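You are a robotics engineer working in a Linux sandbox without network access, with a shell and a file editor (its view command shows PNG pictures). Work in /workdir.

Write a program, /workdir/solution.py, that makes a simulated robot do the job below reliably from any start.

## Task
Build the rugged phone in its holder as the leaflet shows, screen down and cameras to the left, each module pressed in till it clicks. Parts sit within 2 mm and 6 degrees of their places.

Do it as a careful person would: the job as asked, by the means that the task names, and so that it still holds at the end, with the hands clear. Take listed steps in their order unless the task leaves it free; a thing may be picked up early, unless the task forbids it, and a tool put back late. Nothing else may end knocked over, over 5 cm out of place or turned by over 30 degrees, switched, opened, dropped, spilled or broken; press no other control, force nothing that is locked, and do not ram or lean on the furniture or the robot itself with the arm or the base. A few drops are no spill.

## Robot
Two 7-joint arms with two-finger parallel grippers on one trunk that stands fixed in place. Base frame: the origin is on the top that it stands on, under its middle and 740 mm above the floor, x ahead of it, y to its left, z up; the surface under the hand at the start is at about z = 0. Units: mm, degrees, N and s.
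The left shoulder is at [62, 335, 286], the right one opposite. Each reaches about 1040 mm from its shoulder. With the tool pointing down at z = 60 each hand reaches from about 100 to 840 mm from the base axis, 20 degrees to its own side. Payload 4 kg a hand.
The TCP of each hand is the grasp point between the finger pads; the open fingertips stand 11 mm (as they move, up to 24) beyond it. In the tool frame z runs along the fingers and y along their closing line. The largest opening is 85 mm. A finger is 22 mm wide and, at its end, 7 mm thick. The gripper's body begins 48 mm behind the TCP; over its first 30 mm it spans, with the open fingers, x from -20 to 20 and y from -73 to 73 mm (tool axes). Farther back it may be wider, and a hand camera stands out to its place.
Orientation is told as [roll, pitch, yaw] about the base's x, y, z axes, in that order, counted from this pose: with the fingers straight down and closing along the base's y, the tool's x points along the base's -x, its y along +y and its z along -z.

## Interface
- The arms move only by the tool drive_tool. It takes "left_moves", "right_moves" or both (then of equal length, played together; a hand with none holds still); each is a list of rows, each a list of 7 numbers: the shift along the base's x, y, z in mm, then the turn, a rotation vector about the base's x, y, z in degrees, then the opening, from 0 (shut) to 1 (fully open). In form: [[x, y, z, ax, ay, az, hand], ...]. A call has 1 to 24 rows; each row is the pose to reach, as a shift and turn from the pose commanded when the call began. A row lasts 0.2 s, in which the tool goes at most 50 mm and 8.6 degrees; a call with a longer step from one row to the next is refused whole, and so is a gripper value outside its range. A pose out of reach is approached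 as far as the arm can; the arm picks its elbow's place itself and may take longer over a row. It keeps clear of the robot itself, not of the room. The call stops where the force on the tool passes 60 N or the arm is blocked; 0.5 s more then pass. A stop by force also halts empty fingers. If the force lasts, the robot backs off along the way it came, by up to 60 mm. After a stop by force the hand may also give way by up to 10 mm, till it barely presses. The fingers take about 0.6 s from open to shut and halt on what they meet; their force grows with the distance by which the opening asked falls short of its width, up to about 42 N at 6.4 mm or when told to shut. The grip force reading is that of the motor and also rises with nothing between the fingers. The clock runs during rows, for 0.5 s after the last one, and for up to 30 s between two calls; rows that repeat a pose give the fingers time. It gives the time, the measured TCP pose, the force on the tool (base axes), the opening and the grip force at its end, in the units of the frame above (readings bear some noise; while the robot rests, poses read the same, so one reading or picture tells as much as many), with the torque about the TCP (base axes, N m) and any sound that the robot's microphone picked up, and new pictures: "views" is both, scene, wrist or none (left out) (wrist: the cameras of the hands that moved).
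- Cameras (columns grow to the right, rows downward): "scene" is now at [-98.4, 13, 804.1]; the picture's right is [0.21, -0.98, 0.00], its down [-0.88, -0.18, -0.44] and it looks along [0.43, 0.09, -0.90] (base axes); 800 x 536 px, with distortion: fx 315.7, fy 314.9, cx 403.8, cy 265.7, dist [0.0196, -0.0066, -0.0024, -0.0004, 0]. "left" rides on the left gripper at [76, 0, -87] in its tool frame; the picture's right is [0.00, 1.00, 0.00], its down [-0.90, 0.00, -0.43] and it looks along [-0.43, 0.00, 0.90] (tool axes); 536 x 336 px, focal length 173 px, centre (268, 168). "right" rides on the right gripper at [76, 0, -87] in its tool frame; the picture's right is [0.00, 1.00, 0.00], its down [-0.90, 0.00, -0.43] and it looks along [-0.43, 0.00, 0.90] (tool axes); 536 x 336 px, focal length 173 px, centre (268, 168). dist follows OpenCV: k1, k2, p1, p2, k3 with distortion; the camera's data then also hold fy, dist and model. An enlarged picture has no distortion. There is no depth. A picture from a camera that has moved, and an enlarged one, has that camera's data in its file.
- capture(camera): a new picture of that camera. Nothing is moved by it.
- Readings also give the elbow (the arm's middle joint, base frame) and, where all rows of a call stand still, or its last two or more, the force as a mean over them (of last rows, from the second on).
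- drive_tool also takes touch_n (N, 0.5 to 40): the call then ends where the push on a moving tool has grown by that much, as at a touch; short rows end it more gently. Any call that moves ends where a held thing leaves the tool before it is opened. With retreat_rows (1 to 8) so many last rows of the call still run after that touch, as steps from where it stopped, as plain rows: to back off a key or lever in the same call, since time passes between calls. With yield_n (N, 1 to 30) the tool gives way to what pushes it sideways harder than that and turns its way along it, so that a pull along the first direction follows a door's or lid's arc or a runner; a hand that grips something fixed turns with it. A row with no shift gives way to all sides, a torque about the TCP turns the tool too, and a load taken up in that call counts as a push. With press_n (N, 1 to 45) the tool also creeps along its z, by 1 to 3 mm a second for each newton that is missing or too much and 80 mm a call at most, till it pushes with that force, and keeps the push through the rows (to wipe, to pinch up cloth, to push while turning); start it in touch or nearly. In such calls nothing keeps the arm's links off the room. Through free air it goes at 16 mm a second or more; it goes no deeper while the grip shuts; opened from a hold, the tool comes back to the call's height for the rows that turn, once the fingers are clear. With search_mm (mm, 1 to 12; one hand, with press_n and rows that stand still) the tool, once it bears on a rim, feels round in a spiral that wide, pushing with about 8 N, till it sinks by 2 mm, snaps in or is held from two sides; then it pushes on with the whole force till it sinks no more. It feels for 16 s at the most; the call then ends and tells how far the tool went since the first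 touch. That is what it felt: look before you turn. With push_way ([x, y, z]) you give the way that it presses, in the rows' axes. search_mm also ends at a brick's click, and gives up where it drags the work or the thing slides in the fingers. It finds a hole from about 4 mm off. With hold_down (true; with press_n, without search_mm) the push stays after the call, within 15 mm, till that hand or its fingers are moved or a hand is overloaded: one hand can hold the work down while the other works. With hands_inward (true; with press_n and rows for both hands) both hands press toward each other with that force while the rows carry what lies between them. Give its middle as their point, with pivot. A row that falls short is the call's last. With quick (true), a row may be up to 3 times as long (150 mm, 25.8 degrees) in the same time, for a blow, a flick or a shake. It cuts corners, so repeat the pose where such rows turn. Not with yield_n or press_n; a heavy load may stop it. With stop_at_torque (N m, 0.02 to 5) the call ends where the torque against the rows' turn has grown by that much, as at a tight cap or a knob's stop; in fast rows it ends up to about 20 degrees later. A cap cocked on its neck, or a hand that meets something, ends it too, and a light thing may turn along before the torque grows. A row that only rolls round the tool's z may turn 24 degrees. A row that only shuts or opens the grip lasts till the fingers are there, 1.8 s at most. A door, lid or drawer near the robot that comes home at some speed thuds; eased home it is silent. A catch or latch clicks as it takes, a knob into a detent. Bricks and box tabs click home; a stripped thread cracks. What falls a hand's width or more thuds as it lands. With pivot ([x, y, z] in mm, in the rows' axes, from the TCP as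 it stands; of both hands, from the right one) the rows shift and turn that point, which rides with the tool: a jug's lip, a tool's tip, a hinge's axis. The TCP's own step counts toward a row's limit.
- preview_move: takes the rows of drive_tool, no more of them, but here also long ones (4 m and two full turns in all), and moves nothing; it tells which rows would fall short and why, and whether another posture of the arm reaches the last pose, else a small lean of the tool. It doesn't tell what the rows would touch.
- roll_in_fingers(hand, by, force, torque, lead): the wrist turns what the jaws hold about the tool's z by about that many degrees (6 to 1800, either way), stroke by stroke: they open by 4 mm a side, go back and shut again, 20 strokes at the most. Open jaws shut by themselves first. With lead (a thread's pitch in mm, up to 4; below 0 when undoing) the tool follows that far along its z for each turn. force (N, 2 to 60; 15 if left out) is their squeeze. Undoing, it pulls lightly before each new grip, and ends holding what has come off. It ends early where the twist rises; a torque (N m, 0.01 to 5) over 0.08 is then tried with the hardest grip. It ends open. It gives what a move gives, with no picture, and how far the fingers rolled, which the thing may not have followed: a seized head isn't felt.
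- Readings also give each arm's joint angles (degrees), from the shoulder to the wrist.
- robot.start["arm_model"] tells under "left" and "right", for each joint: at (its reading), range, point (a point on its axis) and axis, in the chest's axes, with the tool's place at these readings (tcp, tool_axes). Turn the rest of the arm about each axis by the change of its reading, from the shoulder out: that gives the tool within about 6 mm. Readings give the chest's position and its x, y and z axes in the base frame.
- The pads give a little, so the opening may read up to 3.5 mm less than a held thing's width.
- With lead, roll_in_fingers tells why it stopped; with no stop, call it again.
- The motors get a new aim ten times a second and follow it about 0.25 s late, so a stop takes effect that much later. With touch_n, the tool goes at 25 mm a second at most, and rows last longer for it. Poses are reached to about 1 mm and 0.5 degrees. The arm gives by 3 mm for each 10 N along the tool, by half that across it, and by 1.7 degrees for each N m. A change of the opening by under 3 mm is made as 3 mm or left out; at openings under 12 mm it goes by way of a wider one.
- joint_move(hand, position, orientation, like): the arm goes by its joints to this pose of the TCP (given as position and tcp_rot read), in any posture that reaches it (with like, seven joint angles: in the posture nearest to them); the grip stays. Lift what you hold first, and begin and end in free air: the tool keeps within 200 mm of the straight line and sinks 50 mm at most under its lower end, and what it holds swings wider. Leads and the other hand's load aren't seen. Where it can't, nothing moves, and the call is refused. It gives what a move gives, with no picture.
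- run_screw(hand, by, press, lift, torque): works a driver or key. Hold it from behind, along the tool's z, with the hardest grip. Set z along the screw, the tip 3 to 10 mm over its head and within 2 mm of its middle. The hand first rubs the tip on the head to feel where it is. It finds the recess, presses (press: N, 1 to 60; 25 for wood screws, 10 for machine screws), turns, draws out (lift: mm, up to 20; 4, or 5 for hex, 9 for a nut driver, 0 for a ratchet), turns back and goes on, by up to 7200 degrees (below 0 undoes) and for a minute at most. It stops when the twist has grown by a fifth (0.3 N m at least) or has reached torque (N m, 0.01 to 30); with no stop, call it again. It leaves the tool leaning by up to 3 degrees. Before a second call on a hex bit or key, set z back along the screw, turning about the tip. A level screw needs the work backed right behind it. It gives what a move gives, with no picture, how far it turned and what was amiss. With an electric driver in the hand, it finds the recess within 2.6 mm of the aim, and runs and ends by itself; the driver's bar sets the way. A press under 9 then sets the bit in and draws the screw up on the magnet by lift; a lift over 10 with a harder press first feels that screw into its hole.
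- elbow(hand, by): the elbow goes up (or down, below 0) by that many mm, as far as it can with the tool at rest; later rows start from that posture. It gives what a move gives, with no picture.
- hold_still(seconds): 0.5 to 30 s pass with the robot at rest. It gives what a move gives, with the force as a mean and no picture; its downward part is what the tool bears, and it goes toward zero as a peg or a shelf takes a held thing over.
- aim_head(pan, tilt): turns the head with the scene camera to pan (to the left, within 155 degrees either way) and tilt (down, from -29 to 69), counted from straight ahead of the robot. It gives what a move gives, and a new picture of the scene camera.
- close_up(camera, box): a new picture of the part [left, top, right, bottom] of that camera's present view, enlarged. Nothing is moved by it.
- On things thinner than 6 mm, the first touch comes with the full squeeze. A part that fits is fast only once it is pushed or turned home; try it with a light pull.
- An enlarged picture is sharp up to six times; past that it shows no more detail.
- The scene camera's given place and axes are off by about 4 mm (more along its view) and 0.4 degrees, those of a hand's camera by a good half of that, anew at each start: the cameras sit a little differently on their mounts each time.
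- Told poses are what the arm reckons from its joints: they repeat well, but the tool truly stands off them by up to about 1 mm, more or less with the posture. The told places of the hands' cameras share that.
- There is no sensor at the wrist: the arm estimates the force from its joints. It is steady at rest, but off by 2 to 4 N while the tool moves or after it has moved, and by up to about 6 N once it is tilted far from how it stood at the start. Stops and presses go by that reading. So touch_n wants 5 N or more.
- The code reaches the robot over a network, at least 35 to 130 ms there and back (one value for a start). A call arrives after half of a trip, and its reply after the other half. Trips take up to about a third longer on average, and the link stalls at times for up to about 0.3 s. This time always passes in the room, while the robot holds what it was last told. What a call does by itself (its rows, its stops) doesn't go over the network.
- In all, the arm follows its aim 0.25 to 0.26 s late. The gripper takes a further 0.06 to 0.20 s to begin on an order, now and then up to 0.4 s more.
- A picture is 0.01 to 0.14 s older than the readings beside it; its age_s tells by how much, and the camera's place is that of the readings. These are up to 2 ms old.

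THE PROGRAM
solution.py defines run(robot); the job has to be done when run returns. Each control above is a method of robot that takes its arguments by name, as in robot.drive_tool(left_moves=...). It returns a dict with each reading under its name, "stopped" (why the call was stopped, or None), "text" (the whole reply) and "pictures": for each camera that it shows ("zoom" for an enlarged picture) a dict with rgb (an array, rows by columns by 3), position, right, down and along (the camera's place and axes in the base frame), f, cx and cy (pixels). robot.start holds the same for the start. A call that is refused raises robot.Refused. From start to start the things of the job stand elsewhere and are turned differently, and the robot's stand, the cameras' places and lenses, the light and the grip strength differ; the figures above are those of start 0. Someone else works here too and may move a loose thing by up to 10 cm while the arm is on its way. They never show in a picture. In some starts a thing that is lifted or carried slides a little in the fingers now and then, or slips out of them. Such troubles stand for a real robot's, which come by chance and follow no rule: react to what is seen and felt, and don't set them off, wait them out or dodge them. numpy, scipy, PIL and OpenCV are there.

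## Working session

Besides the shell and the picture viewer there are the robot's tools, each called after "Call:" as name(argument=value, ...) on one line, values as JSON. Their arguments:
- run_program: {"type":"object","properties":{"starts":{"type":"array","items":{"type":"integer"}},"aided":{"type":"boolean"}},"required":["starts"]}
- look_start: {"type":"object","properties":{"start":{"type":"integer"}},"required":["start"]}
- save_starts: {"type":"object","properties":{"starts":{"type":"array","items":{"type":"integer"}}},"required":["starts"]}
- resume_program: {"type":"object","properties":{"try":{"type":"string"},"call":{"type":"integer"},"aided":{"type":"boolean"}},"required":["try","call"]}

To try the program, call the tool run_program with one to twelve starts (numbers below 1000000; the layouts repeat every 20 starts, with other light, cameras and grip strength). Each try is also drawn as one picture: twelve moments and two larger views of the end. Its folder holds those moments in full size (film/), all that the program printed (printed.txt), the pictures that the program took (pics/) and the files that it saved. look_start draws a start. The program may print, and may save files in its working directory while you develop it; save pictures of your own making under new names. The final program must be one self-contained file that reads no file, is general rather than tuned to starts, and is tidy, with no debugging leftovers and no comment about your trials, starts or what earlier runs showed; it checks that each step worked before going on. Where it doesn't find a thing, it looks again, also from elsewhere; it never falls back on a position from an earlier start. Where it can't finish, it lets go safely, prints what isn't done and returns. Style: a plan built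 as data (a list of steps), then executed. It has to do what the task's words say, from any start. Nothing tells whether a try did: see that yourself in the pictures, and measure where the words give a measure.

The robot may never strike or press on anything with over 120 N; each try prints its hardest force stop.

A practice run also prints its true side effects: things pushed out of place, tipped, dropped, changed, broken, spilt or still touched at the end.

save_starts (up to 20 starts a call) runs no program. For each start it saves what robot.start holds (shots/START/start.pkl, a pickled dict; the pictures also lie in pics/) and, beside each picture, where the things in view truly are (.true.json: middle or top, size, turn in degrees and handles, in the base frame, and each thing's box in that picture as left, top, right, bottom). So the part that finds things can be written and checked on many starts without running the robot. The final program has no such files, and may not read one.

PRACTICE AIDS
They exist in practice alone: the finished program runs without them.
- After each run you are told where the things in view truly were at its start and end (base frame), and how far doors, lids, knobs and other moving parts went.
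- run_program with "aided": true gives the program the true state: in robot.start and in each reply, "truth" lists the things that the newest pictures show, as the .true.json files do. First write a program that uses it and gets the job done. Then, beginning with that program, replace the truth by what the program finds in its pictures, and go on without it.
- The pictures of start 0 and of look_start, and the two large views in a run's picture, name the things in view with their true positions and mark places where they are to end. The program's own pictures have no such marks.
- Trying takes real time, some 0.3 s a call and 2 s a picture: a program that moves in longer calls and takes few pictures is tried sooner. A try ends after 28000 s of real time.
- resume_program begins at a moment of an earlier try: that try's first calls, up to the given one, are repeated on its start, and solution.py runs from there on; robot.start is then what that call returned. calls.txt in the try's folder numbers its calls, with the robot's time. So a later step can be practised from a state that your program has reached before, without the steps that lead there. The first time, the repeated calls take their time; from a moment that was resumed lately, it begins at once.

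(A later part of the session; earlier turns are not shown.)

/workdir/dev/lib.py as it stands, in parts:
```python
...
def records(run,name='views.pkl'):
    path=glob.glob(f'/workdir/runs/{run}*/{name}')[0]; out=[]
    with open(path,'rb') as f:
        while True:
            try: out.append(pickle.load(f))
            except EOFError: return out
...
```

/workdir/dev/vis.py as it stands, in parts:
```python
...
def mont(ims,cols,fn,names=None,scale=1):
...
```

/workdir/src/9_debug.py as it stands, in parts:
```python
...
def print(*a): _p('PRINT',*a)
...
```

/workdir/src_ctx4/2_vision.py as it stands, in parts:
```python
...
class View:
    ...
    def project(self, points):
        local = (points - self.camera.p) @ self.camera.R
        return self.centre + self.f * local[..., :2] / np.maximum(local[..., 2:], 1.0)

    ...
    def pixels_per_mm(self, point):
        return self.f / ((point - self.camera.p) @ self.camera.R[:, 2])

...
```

Call:
run_program(starts=[22,24,25,26,27,28,30,31,32,33,34,37])

```text
start 22: the program ran to its end; ended at 1160 s after 822 calls; force stops 0; side effects: none; picture: runs/023_start22/film.png
truly, at the start (base frame, mm): screen frame middle [247.0, -31.0, 16.0], turned -104.0 degrees; earpiece middle [244.0, 287.0, 16.0], turned -79.0 degrees; main board middle [296.0, -245.0, 16.0], turned -88.0 degrees; charge board middle [303.0, 306.0, 16.0], turned -67.0 degrees; loudspeaker middle [234.0, 119.0, 16.0], turned -70.0 degrees; copper shield middle [336.0, 207.0, 15.0], turned -74.0 degrees; card module middle [218.0, 168.0, 15.0], turned -66.0 degrees; large camera middle [261.0, 237.0, 17.0], turned -73.0 degrees; medium camera middle [185.0, 267.0, 16.0], turned -79.0 degrees; small camera middle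 [352.0, 158.0, 16.0], turned -71.0 degrees; phone cell middle [212.0, -247.0, 17.0], turned -89.0 degrees; charging coil middle [210.0, -323.0, 14.0], turned -86.0 degrees; red power link middle [279.0, 182.0, 17.0], turned -72.0 degrees; orange bridge ribbon middle [291.0, -349.0, 17.0], turned -90.0 degrees; green back cover middle [475.0, -76.0, 7.0], turned -108.0 degrees; camera window middle [226.0, -385.0, 15.0], turned -84.0 degrees
truly, at the end (base frame, mm): screen frame middle [373.0, -20.0, 23.0], turned -90.0 degrees; small camera middle [389.0, 31.0, 29.0], turned -90.0 degrees; green back cover middle [373.0, -20.0, 31.0], turned -90.0 degrees; camera window middle [373.0, 31.0, 38.0], turned -90.0 degrees; fingerprint reader middle [373.0, 4.0, 38.0], turned -77.0 degrees; orange finger grip middle [373.0, -48.0, 38.0], turned -90.0 degrees

start 24: the program ran to its end; ended at 1188 s after 880 calls; force stops 0; side effects: none; picture: runs/023_start24/film.png
truly, at the start (base frame, mm): screen frame middle [220.0, -3.0, 16.0], turned -95.0 degrees; earpiece middle [348.0, 335.0, 16.0], turned -112.0 degrees; main board middle [367.0, -212.0, 16.0], turned -116.0 degrees; charge board middle [408.0, 319.0, 16.0], turned -101.0 degrees; loudspeaker middle [248.0, 200.0, 16.0], turned -104.0 degrees; copper shield middle [381.0, 218.0, 15.0], turned -107.0 degrees; card module middle [261.0, 250.0, 15.0], turned -100.0 degrees; large camera middle [335.0, 284.0, 17.0], turned -106.0 degrees; medium camera middle [288.0, 351.0, 16.0], turned -112.0 degrees; small camera middle [368.0, 168.0, 16.0], turned -105.0 degrees; phone cell middle [292.0, -174.0, 17.0], turned -117.0 degrees; charging coil middle [255.0, -240.0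, 14.0], turned -115.0 degrees; red power link middle [320.0, 228.0, 17.0], turned -105.0 degrees; orange bridge ribbon middle [314.0, -301.0, 17.0], turned -119.0 degrees; green back cover middle [469.0, 32.0, 7.0], turned -81.0 degrees; camera window middle [239.0, -302.0, 15.0], turned -113.0 degrees
truly, at the end (base frame, mm): screen frame middle [373.0, 30.0, 23.0], turned -90.0 degrees; earpiece middle [373.0, 97.0, 27.0], turned -90.0 degrees; main board middle [373.0, 65.0, 27.0], turned -90.0 degrees; charge board middle [386.0, -29.0, 27.0], turned -90.0 degrees; loudspeaker middle [360.0, -29.0, 27.0], turned -91.0 degrees; copper shield middle [390.0, 61.0, 28.0], turned -90.0 degrees; card module middle [356.0, 61.0, 28.0], turned -90.0 degrees; large camera middle [356.0, 81.0, 29.0], turned -89.0 degrees; medium camera middle [373.0, 81.0, 29.0], turned -90.0 degrees; phone cell middle [373.0, 12.0, 28.0], turned -90.0 degrees; charging coil middle [363.0, 6.0, 32.0], turned -89.0 degrees; red power link middle [359.0, 40.0, 29.0], turned -91.0 degrees; orange bridge ribbon middle [385.0, 11.0, 29.0], turned -90.0 degrees; green back cover middle [373.0, 30.0, 31.0], turned -90.0 degrees; camera window middle [373.0, 81.0, 38.0], turned -90.0 degrees; fingerprint reader middle [373.0, 54.0, 38.0], turned -113.0 degrees

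start 25: the program ran to its end; ended at 1355 s after 944 calls; force stops 0; side effects: none; picture: runs/023_start25/film.png
truly, at the start (base frame, mm): screen frame middle [228.0, -21.0, 16.0], turned -74.0 degrees; vibration coin motor middle [350.0, 256.0, 15.0], turned -80.0 degrees; earpiece middle [397.0, 321.0, 16.0], turned -83.0 degrees; antenna block middle [470.0, 286.0, 16.0], turned -83.0 degrees; main board middle [301.0, -248.0, 16.0], turned -77.0 degrees; charge board middle [457.0, 337.0, 16.0], turned -71.0 degrees; loudspeaker middle [375.0, 155.0, 16.0], turned -74.0 degrees; copper shield middle [483.0, 236.0, 15.0], turned -78.0 degrees; card module middle [362.0, 205.0, 15.0], turned -70.0 degrees; large camera middle [410.0, 271.0, 17.0], turned -77.0 degrees; medium camera middle [337.0, 306.0, 16.0], turned -83.0 degrees; small camera middle [495.0, 186.0, 16.0], turned -75.0 degrees; phone cell middle [219.0, -265.0, 17.0], turned -79.0 degrees; charging coil middle [231.0, -340.0, 14.0], turned -76.0 degrees; red power link middle [424.0, 215.0, 17.0], turned -76.0 degrees; orange bridge ribbon middle [315.0, -351.0, 17.0], turned -80.0 degrees
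truly, at the end (base frame, mm): screen frame middle [373.0, -20.0, 23.0], turned -90.0 degrees; vibration coin motor middle [355.0, 48.0, 26.0], turned -80.0 degrees; earpiece middle [373.0, 48.0, 27.0], turned -90.0 degrees; main board middle [373.0, 16.0, 27.0], turned -91.0 degrees; charge board middle [386.0, -78.0, 27.0], turned -90.0 degrees; loudspeaker middle [360.0, -78.0, 27.0], turned -90.0 degrees; copper shield middle [390.0, 12.0, 28.0], turned -90.0 degrees; card module middle [356.0, 12.0, 28.0], turned -90.0 degrees; large camera middle [357.0, 32.0, 29.0], turned -89.0 degrees; medium camera middle [374.0, 31.0, 29.0], turned -90.0 degrees; red power link middle [359.0, -9.0, 29.0], turned -89.0 degrees; orange bridge ribbon middle [385.0, -38.0, 29.0], turned -90.0 degrees; green back cover middle [373.0, -20.0, 31.0], turned -90.0 degrees; camera window middle [373.0, 31.0, 38.0], turned -90.0 degrees; fingerprint reader middle [373.0, 4.0, 38.0], turned -83.0 degrees; orange finger grip middle [373.0, -48.0, 38.0], turned -90.0 degrees

start 26: the program ran to its end; ended at 1341 s after 934 calls; force stops 0; side effects: none; picture: runs/023_start26/film.png
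truly, at the start (base frame, mm): screen frame middle [209.0, -41.0, 16.0], turned -108.0 degrees; vibration coin motor middle [210.0, 242.0, 15.0], turned -70.0 degrees; earpiece middle [245.0, 315.0, 16.0], turned -73.0 degrees; antenna block middle [323.0, 293.0, 16.0], turned -73.0 degrees; main board middle [363.0, -236.0, 16.0], turned -85.0 degrees; charge board middle [302.0, 340.0, 16.0], turned -61.0 degrees; loudspeaker middle [253.0, 147.0, 16.0], turned -64.0 degrees; copper shield middle [345.0, 246.0, 15.0], turned -68.0 degrees; card module middle [232.0, 194.0, 15.0], turned -60.0 degrees; large camera middle [267.0, 267.0, 17.0], turned -67.0 degrees; medium camera middle [189.0, 289.0, 16.0], turned -73.0 degrees; small camera middle [366.0, 198.0, 16.0], turned -65.0 degrees; phone cell middle [279.0, -242.0, 17.0], turned -87.0 degrees; charging coil middle [280.0, -318.0, 14.0], turned -84.0 degrees; red power link middle [291.0, 215.0, 17.0], turned -66.0 degrees; orange bridge ribbon middle [362.0, -340.0, 17.0], turned -88.0 degrees
truly, at the end (base frame, mm): screen frame middle [373.0, -20.0, 23.0], turned -90.0 degrees; antenna block middle [391.0, 48.0, 27.0], turned -89.0 degrees; main board middle [373.0, 16.0, 27.0], turned -90.0 degrees; charge board middle [386.0, -78.0, 27.0], turned -90.0 degrees; loudspeaker middle [360.0, -78.0, 27.0], turned -90.0 degrees; copper shield middle [390.0, 12.0, 28.0], turned -90.0 degrees; large camera middle [356.0, 31.0, 29.0], turned -88.0 degrees; small camera middle [389.0, 31.0, 29.0], turned -90.0 degrees; phone cell middle [373.0, -38.0, 28.0], turned -90.0 degrees; red power link middle [359.0, -9.0, 29.0], turned -90.0 degrees; orange bridge ribbon middle [385.0, -38.0, 29.0], turned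 -90.0 degrees; green back cover middle [373.0, -20.0, 31.0], turned -90.0 degrees; camera window middle [373.0, 31.0, 38.0], turned -90.0 degrees; fingerprint reader middle [373.0, 4.0, 38.0], turned -72.0 degrees; orange finger grip middle [373.0, -48.0, 38.0], turned -90.0 degrees

start 27: the program ran to its end; ended at 151 s after 207 calls; force stops 0; side effects: none; picture: runs/023_start27/film.png
truly, at the start (base frame, mm): screen frame middle [212.0, 200.0, 16.0], turned -64.0 degrees; earpiece middle [304.0, 519.0, 16.0], turned -126.0 degrees; antenna block middle [332.0, 444.0, 16.0], turned -126.0 degrees; main board middle [232.0, -20.0, 16.0], turned -77.0 degrees; charge board middle [358.0, 489.0, 16.0], turned -115.0 degrees; loudspeaker middle [173.0, 413.0, 16.0], turned -118.0 degrees; copper shield middle [307.0, 398.0, 15.0], turned -121.0 degrees; large camera middle [278.0, 474.0, 17.0], turned -120.0 degrees; medium camera middle [249.0, 549.0, 16.0], turned -127.0 degrees; small camera middle [282.0, 353.0, 16.0], turned -119.0 degrees; phone cell middle [150.0, -38.0, 17.0], turned -79.0 degrees; charging coil middle [162.0, -113.0, 14.0], turned -76.0 degrees; red power link middle [250.0, 423.0, 17.0], turned -120.0 degrees; orange bridge ribbon middle [246.0, -124.0, 17.0], turned -80.0 degrees; green back cover middle [484.0, 125.0, 7.0], turned -95.0 degrees; camera window middle [188.0, -171.0, 15.0], turned -74.0 degrees
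truly, at the end (base frame, mm): screen frame middle [373.0, 180.0, 23.0], turned -90.0 degrees; earpiece middle [304.0, 519.0, 16.0], turned -126.0 degrees; antenna block middle [332.0, 444.0, 16.0], turned -126.0 degrees; main board middle [232.0, -20.0, 16.0], turned -77.0 degrees; charge board middle [358.0, 489.0, 16.0], turned -115.0 degrees; loudspeaker middle [173.0, 413.0, 16.0], turned -118.0 degrees; copper shield middle [307.0, 398.0, 15.0], turned -121.0 degrees; large camera middle [278.0, 474.0, 17.0], turned -120.0 degrees; medium camera middle [249.0, 549.0, 16.0], turned -127.0 degrees; phone cell middle [150.0, -38.0, 17.0], turned -79.0 degrees; charging coil middle [162.0, -113.0, 14.0], turned -76.0 degrees; red power link middle [250.0, 423.0, 17.0], turned -120.0 degrees; orange bridge ribbon middle [246.0, -124.0, 17.0], turned -80.0 degrees; green back cover middle [484.0, 125.0, 7.0], turned -95.0 degrees; camera window middle [188.0, -171.0, 15.0], turned -74.0 degrees; fingerprint reader middle [228.0, 383.0, 15.0], turned -125.0 degrees

start 28: the program ran to its end; ended at 1276 s after 897 calls; force stops 0; side effects: none; picture: runs/023_start28/film.png
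truly, at the start (base frame, mm): screen frame middle [214.0, -9.0, 16.0], turned -104.0 degrees; earpiece middle [364.0, 289.0, 16.0], turned -123.0 degrees; antenna block middle [397.0, 216.0, 16.0], turned -123.0 degrees; main board middle [286.0, -206.0, 16.0], turned -66.0 degrees; charge board middle [420.0, 263.0, 16.0], turned -111.0 degrees; loudspeaker middle [240.0, 176.0, 16.0], turned -114.0 degrees; copper shield middle [375.0, 169.0, 15.0], turned -118.0 degrees; card module middle [263.0, 223.0, 15.0], turned -110.0 degrees; large camera middle [341.0, 243.0, 17.0], turned -117.0 degrees; medium camera middle [308.0, 316.0, 16.0], turned -123.0 degrees; small camera middle [352.0, 122.0, 16.0], turned -115.0 degrees; phone cell middle [209.0, -239.0, 17.0], turned -68.0 degrees; charging coil middle [235.0, -311.0, 14.0], turned -65.0 degrees; red power link middle [316.0, 190.0, 17.0], turned -116.0 degrees; orange bridge ribbon middle [319.0, -305.0, 17.0], turned -69.0 degrees; green back cover middle [486.0, -42.0, 7.0], turned -98.0 degrees
truly, at the end (base frame, mm): screen frame middle [373.0, -20.0, 23.0], turned -90.0 degrees; earpiece middle [373.0, 48.0, 27.0], turned -90.0 degrees; antenna block middle [391.0, 48.0, 27.0], turned -89.0 degrees; charge board middle [386.0, -78.0, 27.0], turned -90.0 degrees; copper shield middle [390.0, 12.0, 28.0], turned -90.0 degrees; small camera middle [389.0, 31.0, 29.0], turned -90.0 degrees; green back cover middle [373.0, -20.0, 31.0], turned -90.0 degrees; camera window middle [373.0, 31.0, 38.0], turned -90.0 degrees; fingerprint reader middle [373.0, 4.0, 38.0], turned -122.0 degrees; orange finger grip middle [373.0, -48.0, 38.0], turned -90.0 degrees

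start 30: the program ran to its end; ended at 1299 s after 950 calls; force stops 0; side effects: none; picture: runs/023_start30/film.png
truly, at the start (base frame, mm): screen frame middle [252.0, -71.0, 16.0], turned -70.0 degrees; earpiece middle [277.0, 326.0, 16.0], turned -74.0 degrees; antenna block middle [354.0, 303.0, 16.0], turned -74.0 degrees; main board middle [365.0, -260.0, 16.0], turned -84.0 degrees; charge board middle [334.0, 350.0, 16.0], turned -63.0 degrees; loudspeaker middle [281.0, 158.0, 16.0], turned -65.0 degrees; copper shield middle [375.0, 255.0, 15.0], turned -69.0 degrees; card module middle [261.0, 206.0, 15.0], turned -61.0 degrees; large camera middle [297.0, 278.0, 17.0], turned -68.0 degrees; medium camera middle [220.0, 302.0, 16.0], turned -74.0 degrees; small camera middle [395.0, 207.0, 16.0], turned -66.0 degrees; phone cell middle [282.0, -268.0, 17.0], turned -86.0 degrees; charging coil middle [284.0, -344.0, 14.0], turned -83.0 degrees; red power link middle [320.0, 225.0, 17.0], turned -67.0 degrees; orange bridge ribbon middle [366.0, -365.0, 17.0], turned -87.0 degrees; green back cover middle [473.0, 0.0, 7.0], turned -86.0 degrees
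truly, at the end (base frame, mm): screen frame middle [373.0, -20.0, 23.0], turned -90.0 degrees; earpiece middle [373.0, 48.0, 27.0], turned -90.0 degrees; antenna block middle [391.0, 48.0, 27.0], turned -89.0 degrees; main board middle [373.0, 16.0, 27.0], turned -90.0 degrees; charge board middle [386.0, -78.0, 27.0], turned -90.0 degrees; loudspeaker middle [360.0, -78.0, 27.0], turned -90.0 degrees; copper shield middle [390.0, 12.0, 28.0], turned -90.0 degrees; card module middle [356.0, 12.0, 28.0], turned -90.0 degrees; large camera middle [356.0, 31.0, 29.0], turned -90.0 degrees; phone cell middle [373.0, -38.0, 28.0], turned -90.0 degrees; red power link middle [359.0, -9.0, 29.0], turned -90.0 degrees; orange bridge ribbon middle [386.0, -38.0, 29.0], turned -90.0 degrees; green back cover middle [373.0, -20.0, 31.0], turned -90.0 degrees; camera window middle [304.0, -404.0, 15.0], turned -81.0 degrees; fingerprint reader middle [351.0, 163.0, 7.0], turned 136.0 degrees; orange finger grip middle [373.0, -48.0, 38.0], turned -90.0 degrees

start 31: the program ran to its end; ended at 1187 s after 848 calls; force stops 0; side effects: none; picture: runs/023_start31/film.png
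truly, at the start (base frame, mm): screen frame middle [231.0, -71.0, 16.0], turned -102.0 degrees; vibration coin motor middle [216.0, 249.0, 15.0], turned -62.0 degrees; earpiece middle [240.0, 326.0, 16.0], turned -65.0 degrees; antenna block middle [320.0, 316.0, 16.0], turned -64.0 degrees; main board middle [286.0, -242.0, 16.0], turned -74.0 degrees; charge board middle [292.0, 359.0, 16.0], turned -53.0 degrees; loudspeaker middle [272.0, 161.0, 16.0], turned -56.0 degrees; copper shield middle [348.0, 272.0, 15.0], turned -59.0 degrees; card module middle [244.0, 205.0, 15.0], turned -52.0 degrees; large camera middle [268.0, 282.0, 17.0], turned -58.0 degrees; medium camera middle [188.0, 292.0, 16.0], turned -65.0 degrees; small camera middle [376.0, 228.0, 16.0], turned -57.0 degrees; phone cell middle [205.0, -263.0, 17.0], turned -76.0 degrees; charging coil middle [220.0, -338.0, 14.0], turned -73.0 degrees; red power link middle [299.0, 233.0, 17.0], turned -58.0 degrees; orange bridge ribbon middle [305.0, -344.0, 17.0], turned -77.0 degrees
truly, at the end (base frame, mm): screen frame middle [373.0, -20.0, 23.0], turned -90.0 degrees; antenna block middle [390.0, 48.0, 27.0], turned -90.0 degrees; main board middle [373.0, 16.0, 27.0], turned -89.0 degrees; charge board middle [386.0, -78.0, 27.0], turned -89.0 degrees; loudspeaker middle [360.0, -78.0, 27.0], turned -90.0 degrees; copper shield middle [390.0, 12.0, 28.0], turned -90.0 degrees; large camera middle [356.0, 31.0, 29.0], turned -88.0 degrees; small camera middle [389.0, 31.0, 29.0], turned -90.0 degrees; red power link middle [359.0, -9.0, 29.0], turned -90.0 degrees; orange bridge ribbon middle [385.0, -38.0, 29.0], turned -90.0 degrees; green back cover middle [373.0, -20.0, 31.0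], turned -90.0 degrees; camera window middle [373.0, 31.0, 38.0], turned -90.0 degrees; fingerprint reader middle [373.0, 4.0, 38.0], turned -62.0 degrees; orange finger grip middle [373.0, -48.0, 38.0], turned -90.0 degrees

start 32: the program ran to its end; ended at 1177 s after 812 calls; force stops 0; side effects: none; picture: runs/023_start32/film.png
truly, at the start (base frame, mm): screen frame middle [184.0, 129.0, 16.0], turned -117.0 degrees; vibration coin motor middle [254.0, 420.0, 15.0], turned -77.0 degrees; earpiece middle [298.0, 488.0, 16.0], turned -80.0 degrees; antenna block middle [373.0, 457.0, 16.0], turned -79.0 degrees; main board middle [240.0, -42.0, 16.0], turned -87.0 degrees; charge board middle [357.0, 507.0, 16.0], turned -68.0 degrees; loudspeaker middle [286.0, 321.0, 16.0], turned -71.0 degrees; copper shield middle [388.0, 408.0, 15.0], turned -74.0 degrees; card module middle [270.0, 370.0, 15.0], turned -67.0 degrees; large camera middle [314.0, 439.0, 17.0], turned -74.0 degrees; medium camera middle [239.0, 469.0, 16.0], turned -80.0 degrees; small camera middle [404.0, 358.0, 16.0], turned -72.0 degrees; phone cell middle [156.0, -46.0, 17.0], turned -88.0 degrees; charging coil middle [156.0, -122.0, 14.0], turned -85.0 degrees; red power link middle [331.0, 383.0, 17.0], turned -73.0 degrees; orange bridge ribbon middle [237.0, -146.0, 17.0], turned -89.0 degrees
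truly, at the end (base frame, mm): screen frame middle [323.0, 130.0, 23.0], turned -90.0 degrees; earpiece middle [323.0, 197.0, 27.0], turned -90.0 degrees; main board middle [323.0, 165.0, 27.0], turned -90.0 degrees; charge board middle [336.0, 71.0, 27.0], turned -90.0 degrees; loudspeaker middle [310.0, 71.0, 27.0], turned -90.0 degrees; copper shield middle [340.0, 161.0, 28.0], turned -90.0 degrees; card module middle [306.0, 161.0, 28.0], turned -90.0 degrees; large camera middle [306.0, 181.0, 29.0], turned -89.0 degrees; medium camera middle [323.0, 181.0, 29.0], turned -89.0 degrees; red power link middle [309.0, 140.0, 29.0], turned -90.0 degrees; orange bridge ribbon middle [335.0, 111.0, 29.0], turned -90.0 degrees; green back cover middle [323.0, 130.0, 31.0], turned -90.0 degrees; camera window middle [323.0, 181.0, 38.0], turned -90.0 degrees; fingerprint reader middle [323.0, 154.0, 38.0], turned -79.0 degrees; orange finger grip middle [323.0, 102.0, 38.0], turned -90.0 degrees

start 33: the program ran to its end; ended at 1194 s after 825 calls; force stops 0; side effects: none; picture: runs/023_start33/film.png
truly, at the start (base frame, mm): screen frame middle [236.0, -35.0, 16.0], turned -80.0 degrees; earpiece middle [269.0, 315.0, 16.0], turned -73.0 degrees; antenna block middle [347.0, 293.0, 16.0], turned -73.0 degrees; main board middle [328.0, -262.0, 16.0], turned -127.0 degrees; charge board middle [326.0, 340.0, 16.0], turned -62.0 degrees; loudspeaker middle [276.0, 147.0, 16.0], turned -64.0 degrees; copper shield middle [368.0, 245.0, 15.0], turned -68.0 degrees; card module middle [255.0, 194.0, 15.0], turned -60.0 degrees; large camera middle [291.0, 267.0, 17.0], turned -67.0 degrees; medium camera middle [213.0, 289.0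, 16.0], turned -73.0 degrees; small camera middle [390.0, 198.0, 16.0], turned -66.0 degrees; phone cell middle [262.0, -211.0, 17.0], turned -129.0 degrees; charging coil middle [212.0, -268.0, 14.0], turned -126.0 degrees; red power link middle [314.0, 214.0, 17.0], turned -66.0 degrees; orange bridge ribbon middle [258.0, -339.0, 17.0], turned -130.0 degrees; green back cover middle [467.0, -46.0, 7.0], turned -80.0 degrees
truly, at the end (base frame, mm): screen frame middle [373.0, -20.0, 23.0], turned -90.0 degrees; antenna block middle [391.0, 47.0, 27.0], turned -90.0 degrees; main board middle [373.0, 15.0, 27.0], turned -91.0 degrees; copper shield middle [390.0, 11.0, 28.0], turned -90.0 degrees; small camera middle [390.0, 31.0, 29.0], turned -92.0 degrees; green back cover middle [373.0, -20.0, 31.0], turned -90.0 degrees; camera window middle [373.0, 31.0, 38.0], turned -90.0 degrees; fingerprint reader middle [373.0, 4.0, 38.0], turned -72.0 degrees; orange finger grip middle [373.0, -48.0, 38.0], turned -90.0 degrees

start 34: the program ran to its end; ended at 823 s after 591 calls; force stops 0; side effects: none; picture: runs/023_start34/film.png
truly, at the start (base frame, mm): screen frame middle [218.0, 171.0, 16.0], turned -53.0 degrees; vibration coin motor middle [234.0, 462.0, 15.0], turned -125.0 degrees; earpiece middle [314.0, 475.0, 16.0], turned -128.0 degrees; antenna block middle [341.0, 399.0, 16.0], turned -127.0 degrees; main board middle [302.0, -51.0, 16.0], turned -115.0 degrees; charge board middle [368.0, 444.0, 16.0], turned -116.0 degrees; loudspeaker middle [182.0, 372.0, 16.0], turned -119.0 degrees; copper shield middle [315.0, 354.0, 15.0], turned -122.0 degrees; card module middle [208.0, 417.0, 15.0], turned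 -115.0 degrees; large camera middle [288.0, 431.0, 17.0], turned -122.0 degrees; medium camera middle [261.0, 507.0, 16.0], turned -128.0 degrees; small camera middle [289.0, 309.0, 16.0], turned -120.0 degrees; phone cell middle [226.0, -14.0, 17.0], turned -117.0 degrees; charging coil middle [189.0, -81.0, 14.0], turned -114.0 degrees; red power link middle [258.0, 380.0, 17.0], turned -121.0 degrees; orange bridge ribbon middle [249.0, -141.0, 17.0], turned -118.0 degrees
truly, at the end (base frame, mm): screen frame middle [373.0, 180.0, 23.0], turned -90.0 degrees; vibration coin motor middle [355.0, 247.0, 26.0], turned -125.0 degrees; earpiece middle [373.0, 247.0, 27.0], turned -90.0 degrees; antenna block middle [391.0, 247.0, 27.0], turned -90.0 degrees; main board middle [373.0, 215.0, 27.0], turned -91.0 degrees; charge board middle [386.0, 121.0, 27.0], turned -91.0 degrees; loudspeaker middle [360.0, 121.0, 27.0], turned -91.0 degrees; copper shield middle [311.0, 347.0, 12.0], turned -122.0 degrees; card module middle [356.0, 211.0, 28.0], turned -90.0 degrees; large camera middle [288.0, 431.0, 17.0], turned -122.0 degrees; medium camera middle [261.0, 507.0, 16.0], turned -128.0 degrees; small camera middle [289.0, 309.0, 16.0], turned -120.0 degrees; phone cell middle [226.0, -14.0, 17.0], turned -117.0 degrees; charging coil middle [189.0, -81.0, 14.0], turned -114.0 degrees; red power link middle [258.0, 380.0, 17.0], turned -121.0 degrees; orange bridge ribbon middle [249.0, -141.0, 17.0], turned -118.0 degrees

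start 37: the program ran to its end; ended at 1151 s after 824 calls; force stops 0; side effects: none; picture: runs/023_start37/film.png
truly, at the start (base frame, mm): screen frame middle [205.0, 151.0, 16.0], turned -83.0 degrees; vibration coin motor middle [206.0, 412.0, 15.0], turned -111.0 degrees; earpiece middle [279.0, 445.0, 16.0], turned -113.0 degrees; antenna block middle [325.0, 378.0, 16.0], turned -113.0 degrees; main board middle [303.0, -48.0, 16.0], turned -98.0 degrees; charge board middle [339.0, 428.0, 16.0], turned -102.0 degrees; loudspeaker middle [177.0, 312.0, 16.0], turned -105.0 degrees; copper shield middle [310.0, 328.0, 15.0], turned -108.0 degrees; card module middle [191.0, 362.0, 15.0], turned -101.0 degrees; large camera middle [265.0, 395.0, 17.0], turned -107.0 degrees; medium camera middle [220.0, 462.0, 16.0], turned -113.0 degrees; small camera middle [296.0, 278.0, 16.0], turned -106.0 degrees; phone cell middle [220.0, -34.0, 17.0], turned -100.0 degrees; charging coil middle [204.0, -109.0, 14.0], turned -97.0 degrees; red power link middle [249.0, 339.0, 17.0], turned -106.0 degrees; orange bridge ribbon middle [279.0, -149.0, 17.0], turned -101.0 degrees
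truly, at the end (base frame, mm): screen frame middle [373.0, 130.0, 23.0], turned -90.0 degrees; earpiece middle [373.0, 197.0, 27.0], turned -90.0 degrees; main board middle [373.0, 165.0, 27.0], turned -90.0 degrees; charge board middle [386.0, 71.0, 27.0], turned -89.0 degrees; copper shield middle [390.0, 161.0, 28.0], turned -90.0 degrees; large camera middle [356.0, 181.0, 29.0], turned -90.0 degrees; medium camera middle [373.0, 181.0, 29.0], turned -89.0 degrees; small camera middle [389.0, 181.0, 29.0], turned -90.0 degrees; phone cell middle [373.0, 112.0, 28.0], turned -90.0 degrees; red power link middle [359.0, 141.0, 29.0], turned -90.0 degrees; orange bridge ribbon middle [385.0, 112.0, 29.0], turned -90.0 degrees; green back cover middle [373.0, 130.0, 31.0], turned -90.0 degrees; camera window middle [373.0, 181.0, 38.0], turned -90.0 degrees; fingerprint reader middle [373.0, 154.0, 38.0], turned -112.0 degrees; orange finger grip middle [373.0, 102.0, 38.0], turned -90.0 degrees
```

```bash
cd /workdir; python dev/sum.py 023 | cut -c1-135
```

```text
## 023_start22 20 parts 19 snaps ['END real 1478']
   617 medium in hand r (373.3 31.2 40.55 y-89.7 t0.9) s=0.98 [0.29 1.60 0.03 | 1.1 0.1 0.2] 
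## 023_start24 20 parts 19 snaps ['END real 1484']
   240 motor second l (238.6 -303.1 13.58 y-90.0 t12.6) s=0.34  
   PRINT coin motor: what lies there is something else
   HITS motor [(239, -301, -8, 0.84), (254, -307, 8, 0.83), (223, -294, 0, 0.83)]
   257 motor second l (254.2 -306.6 13.40 y-90.1 t14.5) s=0.38  
   PRINT coin motor: what lies there is something else
   HITS motor [(239, -301, 0, 0.88), (223, -294, 8, 0.88), (254, -307, 8, 0.87), (255, -238, 8, 0.82)]
   274 motor second l (254.5 -309.6 13.84 y-90.1 t13.8) s=0.36  
   PRINT coin motor: what lies there is something else
   HITS motor [(274, 300, 0, 0.89), (225, -296, 8, 0.89), (240, -302, -8, 0.87), (255, -308, 0, 0.87)]
   763 large seated l (356.2 81.3 27.00 y-82.1 t1.6) s=0.97 [-0.36 -0.30 1.00 | -1.1 1.1 7.9] 
   822 cell seated l (373.1 11.9 25.00 y-90.2 t1.0) s=0.60 [-0.30 -0.09 1.00 | 0.7 0.7 -0.2] 
## 023_start25 20 parts 19 snaps ['END real 1645']
   160 antenna seated r (390.9 47.5 25.00 y-83.8 t0.1) s=0.88 [-0.21 0.10 1.00 | 0.1 -0.1 6.5] 
   576 small in hand r (391.2 31.0 38.31 y-90.9 t0.2) s=0.74 [-0.14 1.58 0.01 | 0.2 -0.4 -0.5] 
   SLIP 913.8 [attempt, place, carry_over, follow, drive][([ 360., -261.,   37.])]
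   HITS coil [(345, -286, 101, 0.89)]
   PRINT charging coil: the fingers missed it
   PRINT charging coil: the fingers missed it
   PRINT charging coil: the fingers missed it
## 023_start26 20 parts 19 snaps ['END real 1635']
   574 small in hand l (388.8 30.8 28.87 y-89.9 t3.8) s=0.77 [-0.00 -0.43 0.05 | -3.8 -0.1 -0.1] 
   STOPPED 611.4 drive_tool [attempt, pick, go, follow, drive] head pan, tilt: [-5.1, 62.7] [([192., 290.,  57.])]
   PRINT medium camera: the right arm did not finish a move: out of reach
   SLIP 700.1 [attempt, place, carry_over, follow, drive][([280., 165.,  48.])]
   HITS large [(258, 195, 16, 0.89)]
   SLIP 1081.6 [attempt, place, carry_over, follow, drive][([373., -96.,  70.])]
   HITS grip [(373, -125, 101, 0.6), (371, -116, 100, 0.6), (370, -110, 100, 0.49), (374, -132, 98, 0.43)]
   1109 grip second r (370.8 -114.6 23.63 y-81.0 t21.5) s=0.58  
   PRINT finger grip: what lies there is something else
   1115 grip second r (369.5 -110.6 20.51 y-81.3 t21.2) s=0.55  
   PRINT finger grip: what lies there is something else
   PRINT finger grip: what lies there is something else
   HITS grip [(372, -125, 100, 0.65), (371, -121, 101, 0.65), (370, -112, 100, 0.56), (351, -27, 91, 0.37)]
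   HITS grip [(371, -122, 100, 0.91), (373, -128, 100, 0.74), (18, 580, 0, 0.66), (18, 589, 176, 0.65)]
   1198 grip in hand r (373.6 -46.5 46.40 y-89.2 t11.2) s=0.94 [-2.75 0.22 0.54 | -1.1 11.4 1.0] 
   1213 grip seated r (373.3 -51.7 37.00 y-90.4 t0.6) s=0.99 [2.60 -0.09 1.00 | 0.2 -0.5 -0.4] 
## 023_start27 2 parts 0 snaps ['END real 477']
   survey 312 phone [373.19 181.50 20.00 | t180.0] 2 19 
   HITS antenna [(130, -20, 99, 0.68), (130, -19, 99, 0.65), (229, -9, 99, 0.62), (309, 400, 56, 0.61)]
   HITS antenna [(130, -20, 99, 0.68), (130, -19, 99, 0.65), (228, -6, 99, 0.62), (308, 400, -121, 0.61)]
   HITS antenna [(130, -20, 99, 0.68), (130, -19, 99, 0.65), (228, -6, 99, 0.62), (306, 396, -121, 0.61)]
   PRINT Stopped at the antenna block: it is not to be seen.
## 023_start28 20 parts 19 snaps ['END real 1581']
   survey 320 phone [373.19 -24.04 20.00 | 0.0 0.0 -88.6] 2 19 
   HITS antenna [(397, 216, 56, 0.88), (188, -224, 114, 0.69), (375, 171, 64, 0.63), (372, 167, 64, 0.63)]
   SLIP 943.1 [attempt, place, carry_over, follow, drive][([ 286., -255.,   46.])]
   HITS coil [(274, -265, 110, 0.89)]
   PRINT charging coil: the fingers missed it
## 023_start30 19 parts 17 snaps ['END real 1542']
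   SLIP 919.9 [attempt, place, carry_over, follow, drive][([ 225., -345.,   34.])]
   HITS coil [(247, -344, 97, 0.88), (233, -291, -179, 0.31)]
   SLIP 1129.9 [attempt, place, carry_over, follow, drive][([375., 123.,  37.])]
   HITS reader [(349, 163, -16, 0.5)]
   PRINT fingerprint reader: it is not where it was seen
   HITS reader [(372, 20, 16, 0.79), (352, 20, -8, 0.62), (350, 163, 16, 0.5), (389, 20, -16, 0.46)]
   1159 reader second r (373.1 24.5 -2.79 y-90.3 t21.3) s=0.33  
   PRINT fingerprint reader: what lies there is something else
   1165 reader second r (356.7 29.4 19.34 y-90.3 t6.8) s=0.28  
   PRINT fingerprint reader: what lies there is something else
   PRINT fingerprint reader: it is not where it was seen
   HITS reader [(354, 22, 0, 0.86), (354, 42, 0, 0.75), (371, 42, -16, 0.74), (372, 22, -16, 0.73)]
   PRINT fingerprint reader: what lies there is something else
   PRINT fingerprint reader: it is not where it was seen
   HITS reader [(351, 165, 16, 0.49), (332, 71, 16, 0.45), (416, 71, -16, 0.42)]
   HITS reader [(351, 164, -16, 0.5), (332, 71, 16, 0.48), (416, 71, 16, 0.44), (390, 25, -16, 0.32)]
   PRINT Stopped at the fingerprint reader: it is not to be seen.
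## 023_start31 20 parts 19 snaps ['END real 1516']
   261 motor seated r (354.6 46.9 25.00 y-89.9 t1.3) s=1.00 [1.35 -0.36 1.00 | -1.3 -0.1 -0.0] 
   SLIP 1108.7 [attempt, place, carry_over, follow, drive][([ 421., -333.,   39.])]
   HITS window [(403, -369, 103, 0.81), (387, -373, 103, 0.57), (420, -366, 103, 0.57), (421, -382, 5, 0.4)]
   1168 window seated r (371.9 31.5 37.00 y-90.2 t0.2) s=0.98 [0.11 -1.47 1.00 | -0.2 0.1 -0.2] 
## 023_start32 20 parts 19 snaps ['END real 1469']
   728 large seated l (306.3 181.7 27.00 y-81.0 t1.0) s=0.97 [-0.27 -0.03 1.00 | -0.5 0.9 9.1] 
## 023_start33 20 parts 19 snaps ['END real 1516']
   428 charge in hand l (385.9 -79.1 27.10 y-90.1 t3.8) s=0.94 [-0.09 0.27 0.01 | -0.3 3.6 0.0] 
   877 link in hand l (358.8 -10.2 38.84 y-89.8 t4.5) s=0.93 [-1.00 -0.12 -0.41 | -0.2 4.7 0.2] 
## 023_start34 9 parts 7 snaps ['END real 1067']
   214 earpiece seated l (372.9 247.3 25.01 y-91.0 t3.6) s=0.81 [0.10 -0.37 1.01 | -0.2 -3.6 -0.9] 
   PRINT earpiece: it did not click
   STOPPED 374.2 drive_tool [attempt, place, carry_over, follow, drive] head pan, tilt: [33.2, 57.6] [([191., 340.,  48.])]
   PRINT loudspeaker: the right arm did not finish a move: out of reach
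   STOPPED 375.6 drive_tool [carry_out, free_hand, carry_over, follow, drive] head pan, tilt: [33.2, 57.6] [([192., 339.,  56.])]
   PRINT loudspeaker: the right arm did not finish a move: out of reach
   PRINT loudspeaker: it is not where it was seen
   HITS speaker [(190, 340, 64, 0.8), (183, 372, 151, 0.32)]
   SLIP 435.4 [attempt, place, carry_over, follow, drive][([220., 269.,  35.])]
   HITS speaker [(209, 283, 67, 0.83)]
   475 speaker in hand r (359.7 121.1 35.36 y-89.5 t3.5) s=0.89 [-0.20 -0.31 0.01 | -0.0 3.6 0.7] 
   SLIP 625.6 [carry_out, attempt, pick, set_opening, drive][([319., 350.,  40.])]
   PRINT copper shield: it is not where it was seen
   HITS shield []
   HITS shield [(371, 272, 0, 0.56), (376, 272, 0, 0.56), (380, 257, 0, 0.54), (368, 257, 0, 0.54)]
   653 shield second l (367.3 261.6 20.77 y-1.1 t11.5) s=0.24  
   PRINT copper shield: what lies there is something else
   658 shield second l (367.2 260.1 4.27 y-5.5 t4.1) s=0.20  
   PRINT copper shield: what lies there is something else
   683 shield second r (379.5 259.5 17.43 y-0.0 t10.9) s=0.33  
   PRINT copper shield: what lies there is something else
   HITS shield [(525, -335, 78, 0.79), (545, -189, 89, 0.77), (559, -161, 90, 0.71), (356, 229, 90, 0.7)]
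   PRINT copper shield: it is not where it was seen
   725 shield second r (572.3 -182.5 -6.67 y-88.9 t29.8) s=0.25  
   730 shield second r (572.0 -154.7 -3.94 y-92.5 t13.4) s=0.15  
   HITS shield []
   HITS shield [(331, 260, 88, 0.53), (331, 249, 88, 0.52), (381, 258, 11, 0.47), (256, 379, 57, 0.47)]
   PRINT copper shield: it is not where it was seen
   PRINT Stopped at the copper shield: it is not to be seen.
## 023_start37 20 parts 19 snaps ['END real 1468']
   713 large seated l (356.0 180.9 27.00 y-86.4 t0.5) s=0.90 [0.57 -0.30 1.00 | 0.4 0.3 3.7] 
```

```bash
cd /workdir && cat dev/scanshow.py; sed -n '/^== shield/,/HITS/p' runs/023_start34/log.txt | cut -c1-150;  sed -n '/^== reader/,/HITS/p' runs/023_start30/log.txt | cut -c1-150; sed -n '/^== coil/,/^== cover/p' runs/023_start25/log.txt | grep -E "gripped|second" | cut -c1-120; cd dev; cat > scanshow.py <<'E'
from lib import *
ims=[];names=[]
for spec in sys.argv[1:]:
    run,k,x,y,reach=spec.split(':'); S=records(run,'scans.pkl')[int(k)]; c=np.array([float(x),float(y),10]); best=None
    for V,_,_ in S['areas']:
        for v in map(unpack2,V):
            q=v.project(c); m=np.minimum(q,v.size-q).min()
            if best is None or m>best[0]: best=(m,v,q)
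    _,v,q=best; r=float(reach)*v.pixels_per_mm(c)
    M=np.array([[180/r,0,180-q[0]*180/r],[0,180/r,180-q[1]*180/r]])
    ims.append(cv2.warpAffine(v.rgb,M,(360,360),flags=cv2.INTER_CUBIC)); names.append(spec+' %.1f'%v.pixels_per_mm(c))
mont(ims,min(4,len(ims)),'../pics/a.png',names)
E
python - <<'E'
from lib import *
for r in ('023_start27','023_start30','023_start34'): print(r,[s['names'][0] for s in records(r,'scans.pkl')])
E
python scanshow.py 023_start27:1:332:444:25 023_start27:2:332:444:25 023_start28:1:397:216:25 023_start30:3:351:163:25 023_start34:4:311:347:25 023_start26:3:371:-122:50
```

```text
"""scanshow.py RUN:index:x:y:reach ..."""
from lib import *
ims=[];names=[]
for spec in sys.argv[1:]:
    run,k,x,y,reach=spec.split(':'); r=records(run,'scans.pkl')[int(k)]
    V=[unpack2(v) for a in r['areas'] for v in a[0]]
    im,_=top_view(V,np.array([float(x),float(y),10]),float(reach),float(reach)/240)
    ims.append(np.ascontiguousarray(im.transpose(1,0,2)[::-1,::-1]).astype(np.uint8)); names.append(spec+' '+r['names'][0])
mont(ims,min(3,len(ims)),'../pics/a.png',names)
== shield call 410 real 869
609 shield phone l (373.7 179.4 20.17 y-90.0 t0.2) s=0.79  
616 shield first l (315.2 354.2 13.00 y-122.9 t0.0) s=0.94  
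618 shield second l (315.3 354.3 12.90 y-122.4 t0.1) s=0.72  
STOPPED 625.6 drive_tool ['carry_out', 'attempt', 'pick', 'set_opening', 'drive'] stopped in row 2 (left hand): the held thing left the tool; the comm
PRINT copper shield: the left arm did not finish a move: stopped in row 2 (left hand): the held thing left the tool; the commanded pose is now the mea
631 shield first l (312.9 350.8 13.00 y-117.4 t0.0) s=0.03  
PRINT copper shield: it is not where it was seen
HITS shield []
== reader call 767 real 1351
1106 reader phone r (373.1 -19.8 21.32 y-90.0 t0.2) s=0.88  
1112 reader first r (337.9 182.7 13.00 y-89.8 t0.0) s=0.92  
1114 reader second r (337.9 182.7 13.80 y-89.8 t0.7) s=0.94  
1127 reader gripped r  [-0.55 0.30 25.20 | t0.1] v 0 22 w12.0 g22 F[ 0  1 -1]
STOPPED 1129.9 drive_tool ['attempt', 'place', 'carry_over', 'follow', 'drive'] stopped in row 10 (right hand): the held thing left the tool; the comm
PRINT fingerprint reader: the right arm did not finish a move: stopped in row 10 (right hand): the held thing left the tool; the commanded pose is now
HITS reader [(349, 163, -16, 0.5)]
903 coil second l (230.4 -340.4 12.21 y-76.0 t0.8) s=0.95  
910 coil gripped l  [-0.02 -1.84 22.60 | t0.2] u 0 36 w26.0 g19 F[0 0 0]
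943 coil second l (343.9 -286.6 4.04 y-80.4 t0.8) s=0.94  
957 coil gripped l  [0.41 1.36 26.20 | t0.0] u 0 36 w22.4 g0 F[0 0 0]
982 coil second r (344.1 -286.4 4.61 y-80.5 t0.4) s=0.96  
991 coil gripped r  [-0.02 0.97 26.00 | t0.1] u 0 36 w22.0 g0 F[0 2 6]
1011 coil second r (344.2 -286.2 5.01 y-80.7 t0.4) s=0.97  
1025 coil gripped r  [-0.24 0.23 26.00 | t0.2] v 0 32 w18.5 g0 F[0 2 6]
1055 coil second l (344.7 -286.2 5.73 y-81.1 t0.3) s=0.95  
1065 coil gripped l  [1.07 1.44 26.20 | t0.2] u 0 36 w23.1 g0 F[0 0 2]
1085 coil second l (344.9 -286.7 6.29 y-81.0 t1.2) s=0.91  
1099 coil gripped l  [-0.06 -0.45 23.80 | t0.1] v 0 32 w22.0 g19 F[0 2 0]
023_start27 ['holder', 'antenna', 'antenna', 'antenna', 'antenna', 'antenna', 'antenna', 'antenna']
023_start30 ['holder', 'antenna', 'coil', 'reader', 'reader', 'reader', 'reader', 'reader', 'reader']
023_start34 ['holder', 'antenna', 'speaker', 'speaker', 'shield', 'shield', 'shield', 'shield', 'shield', 'shield']
```

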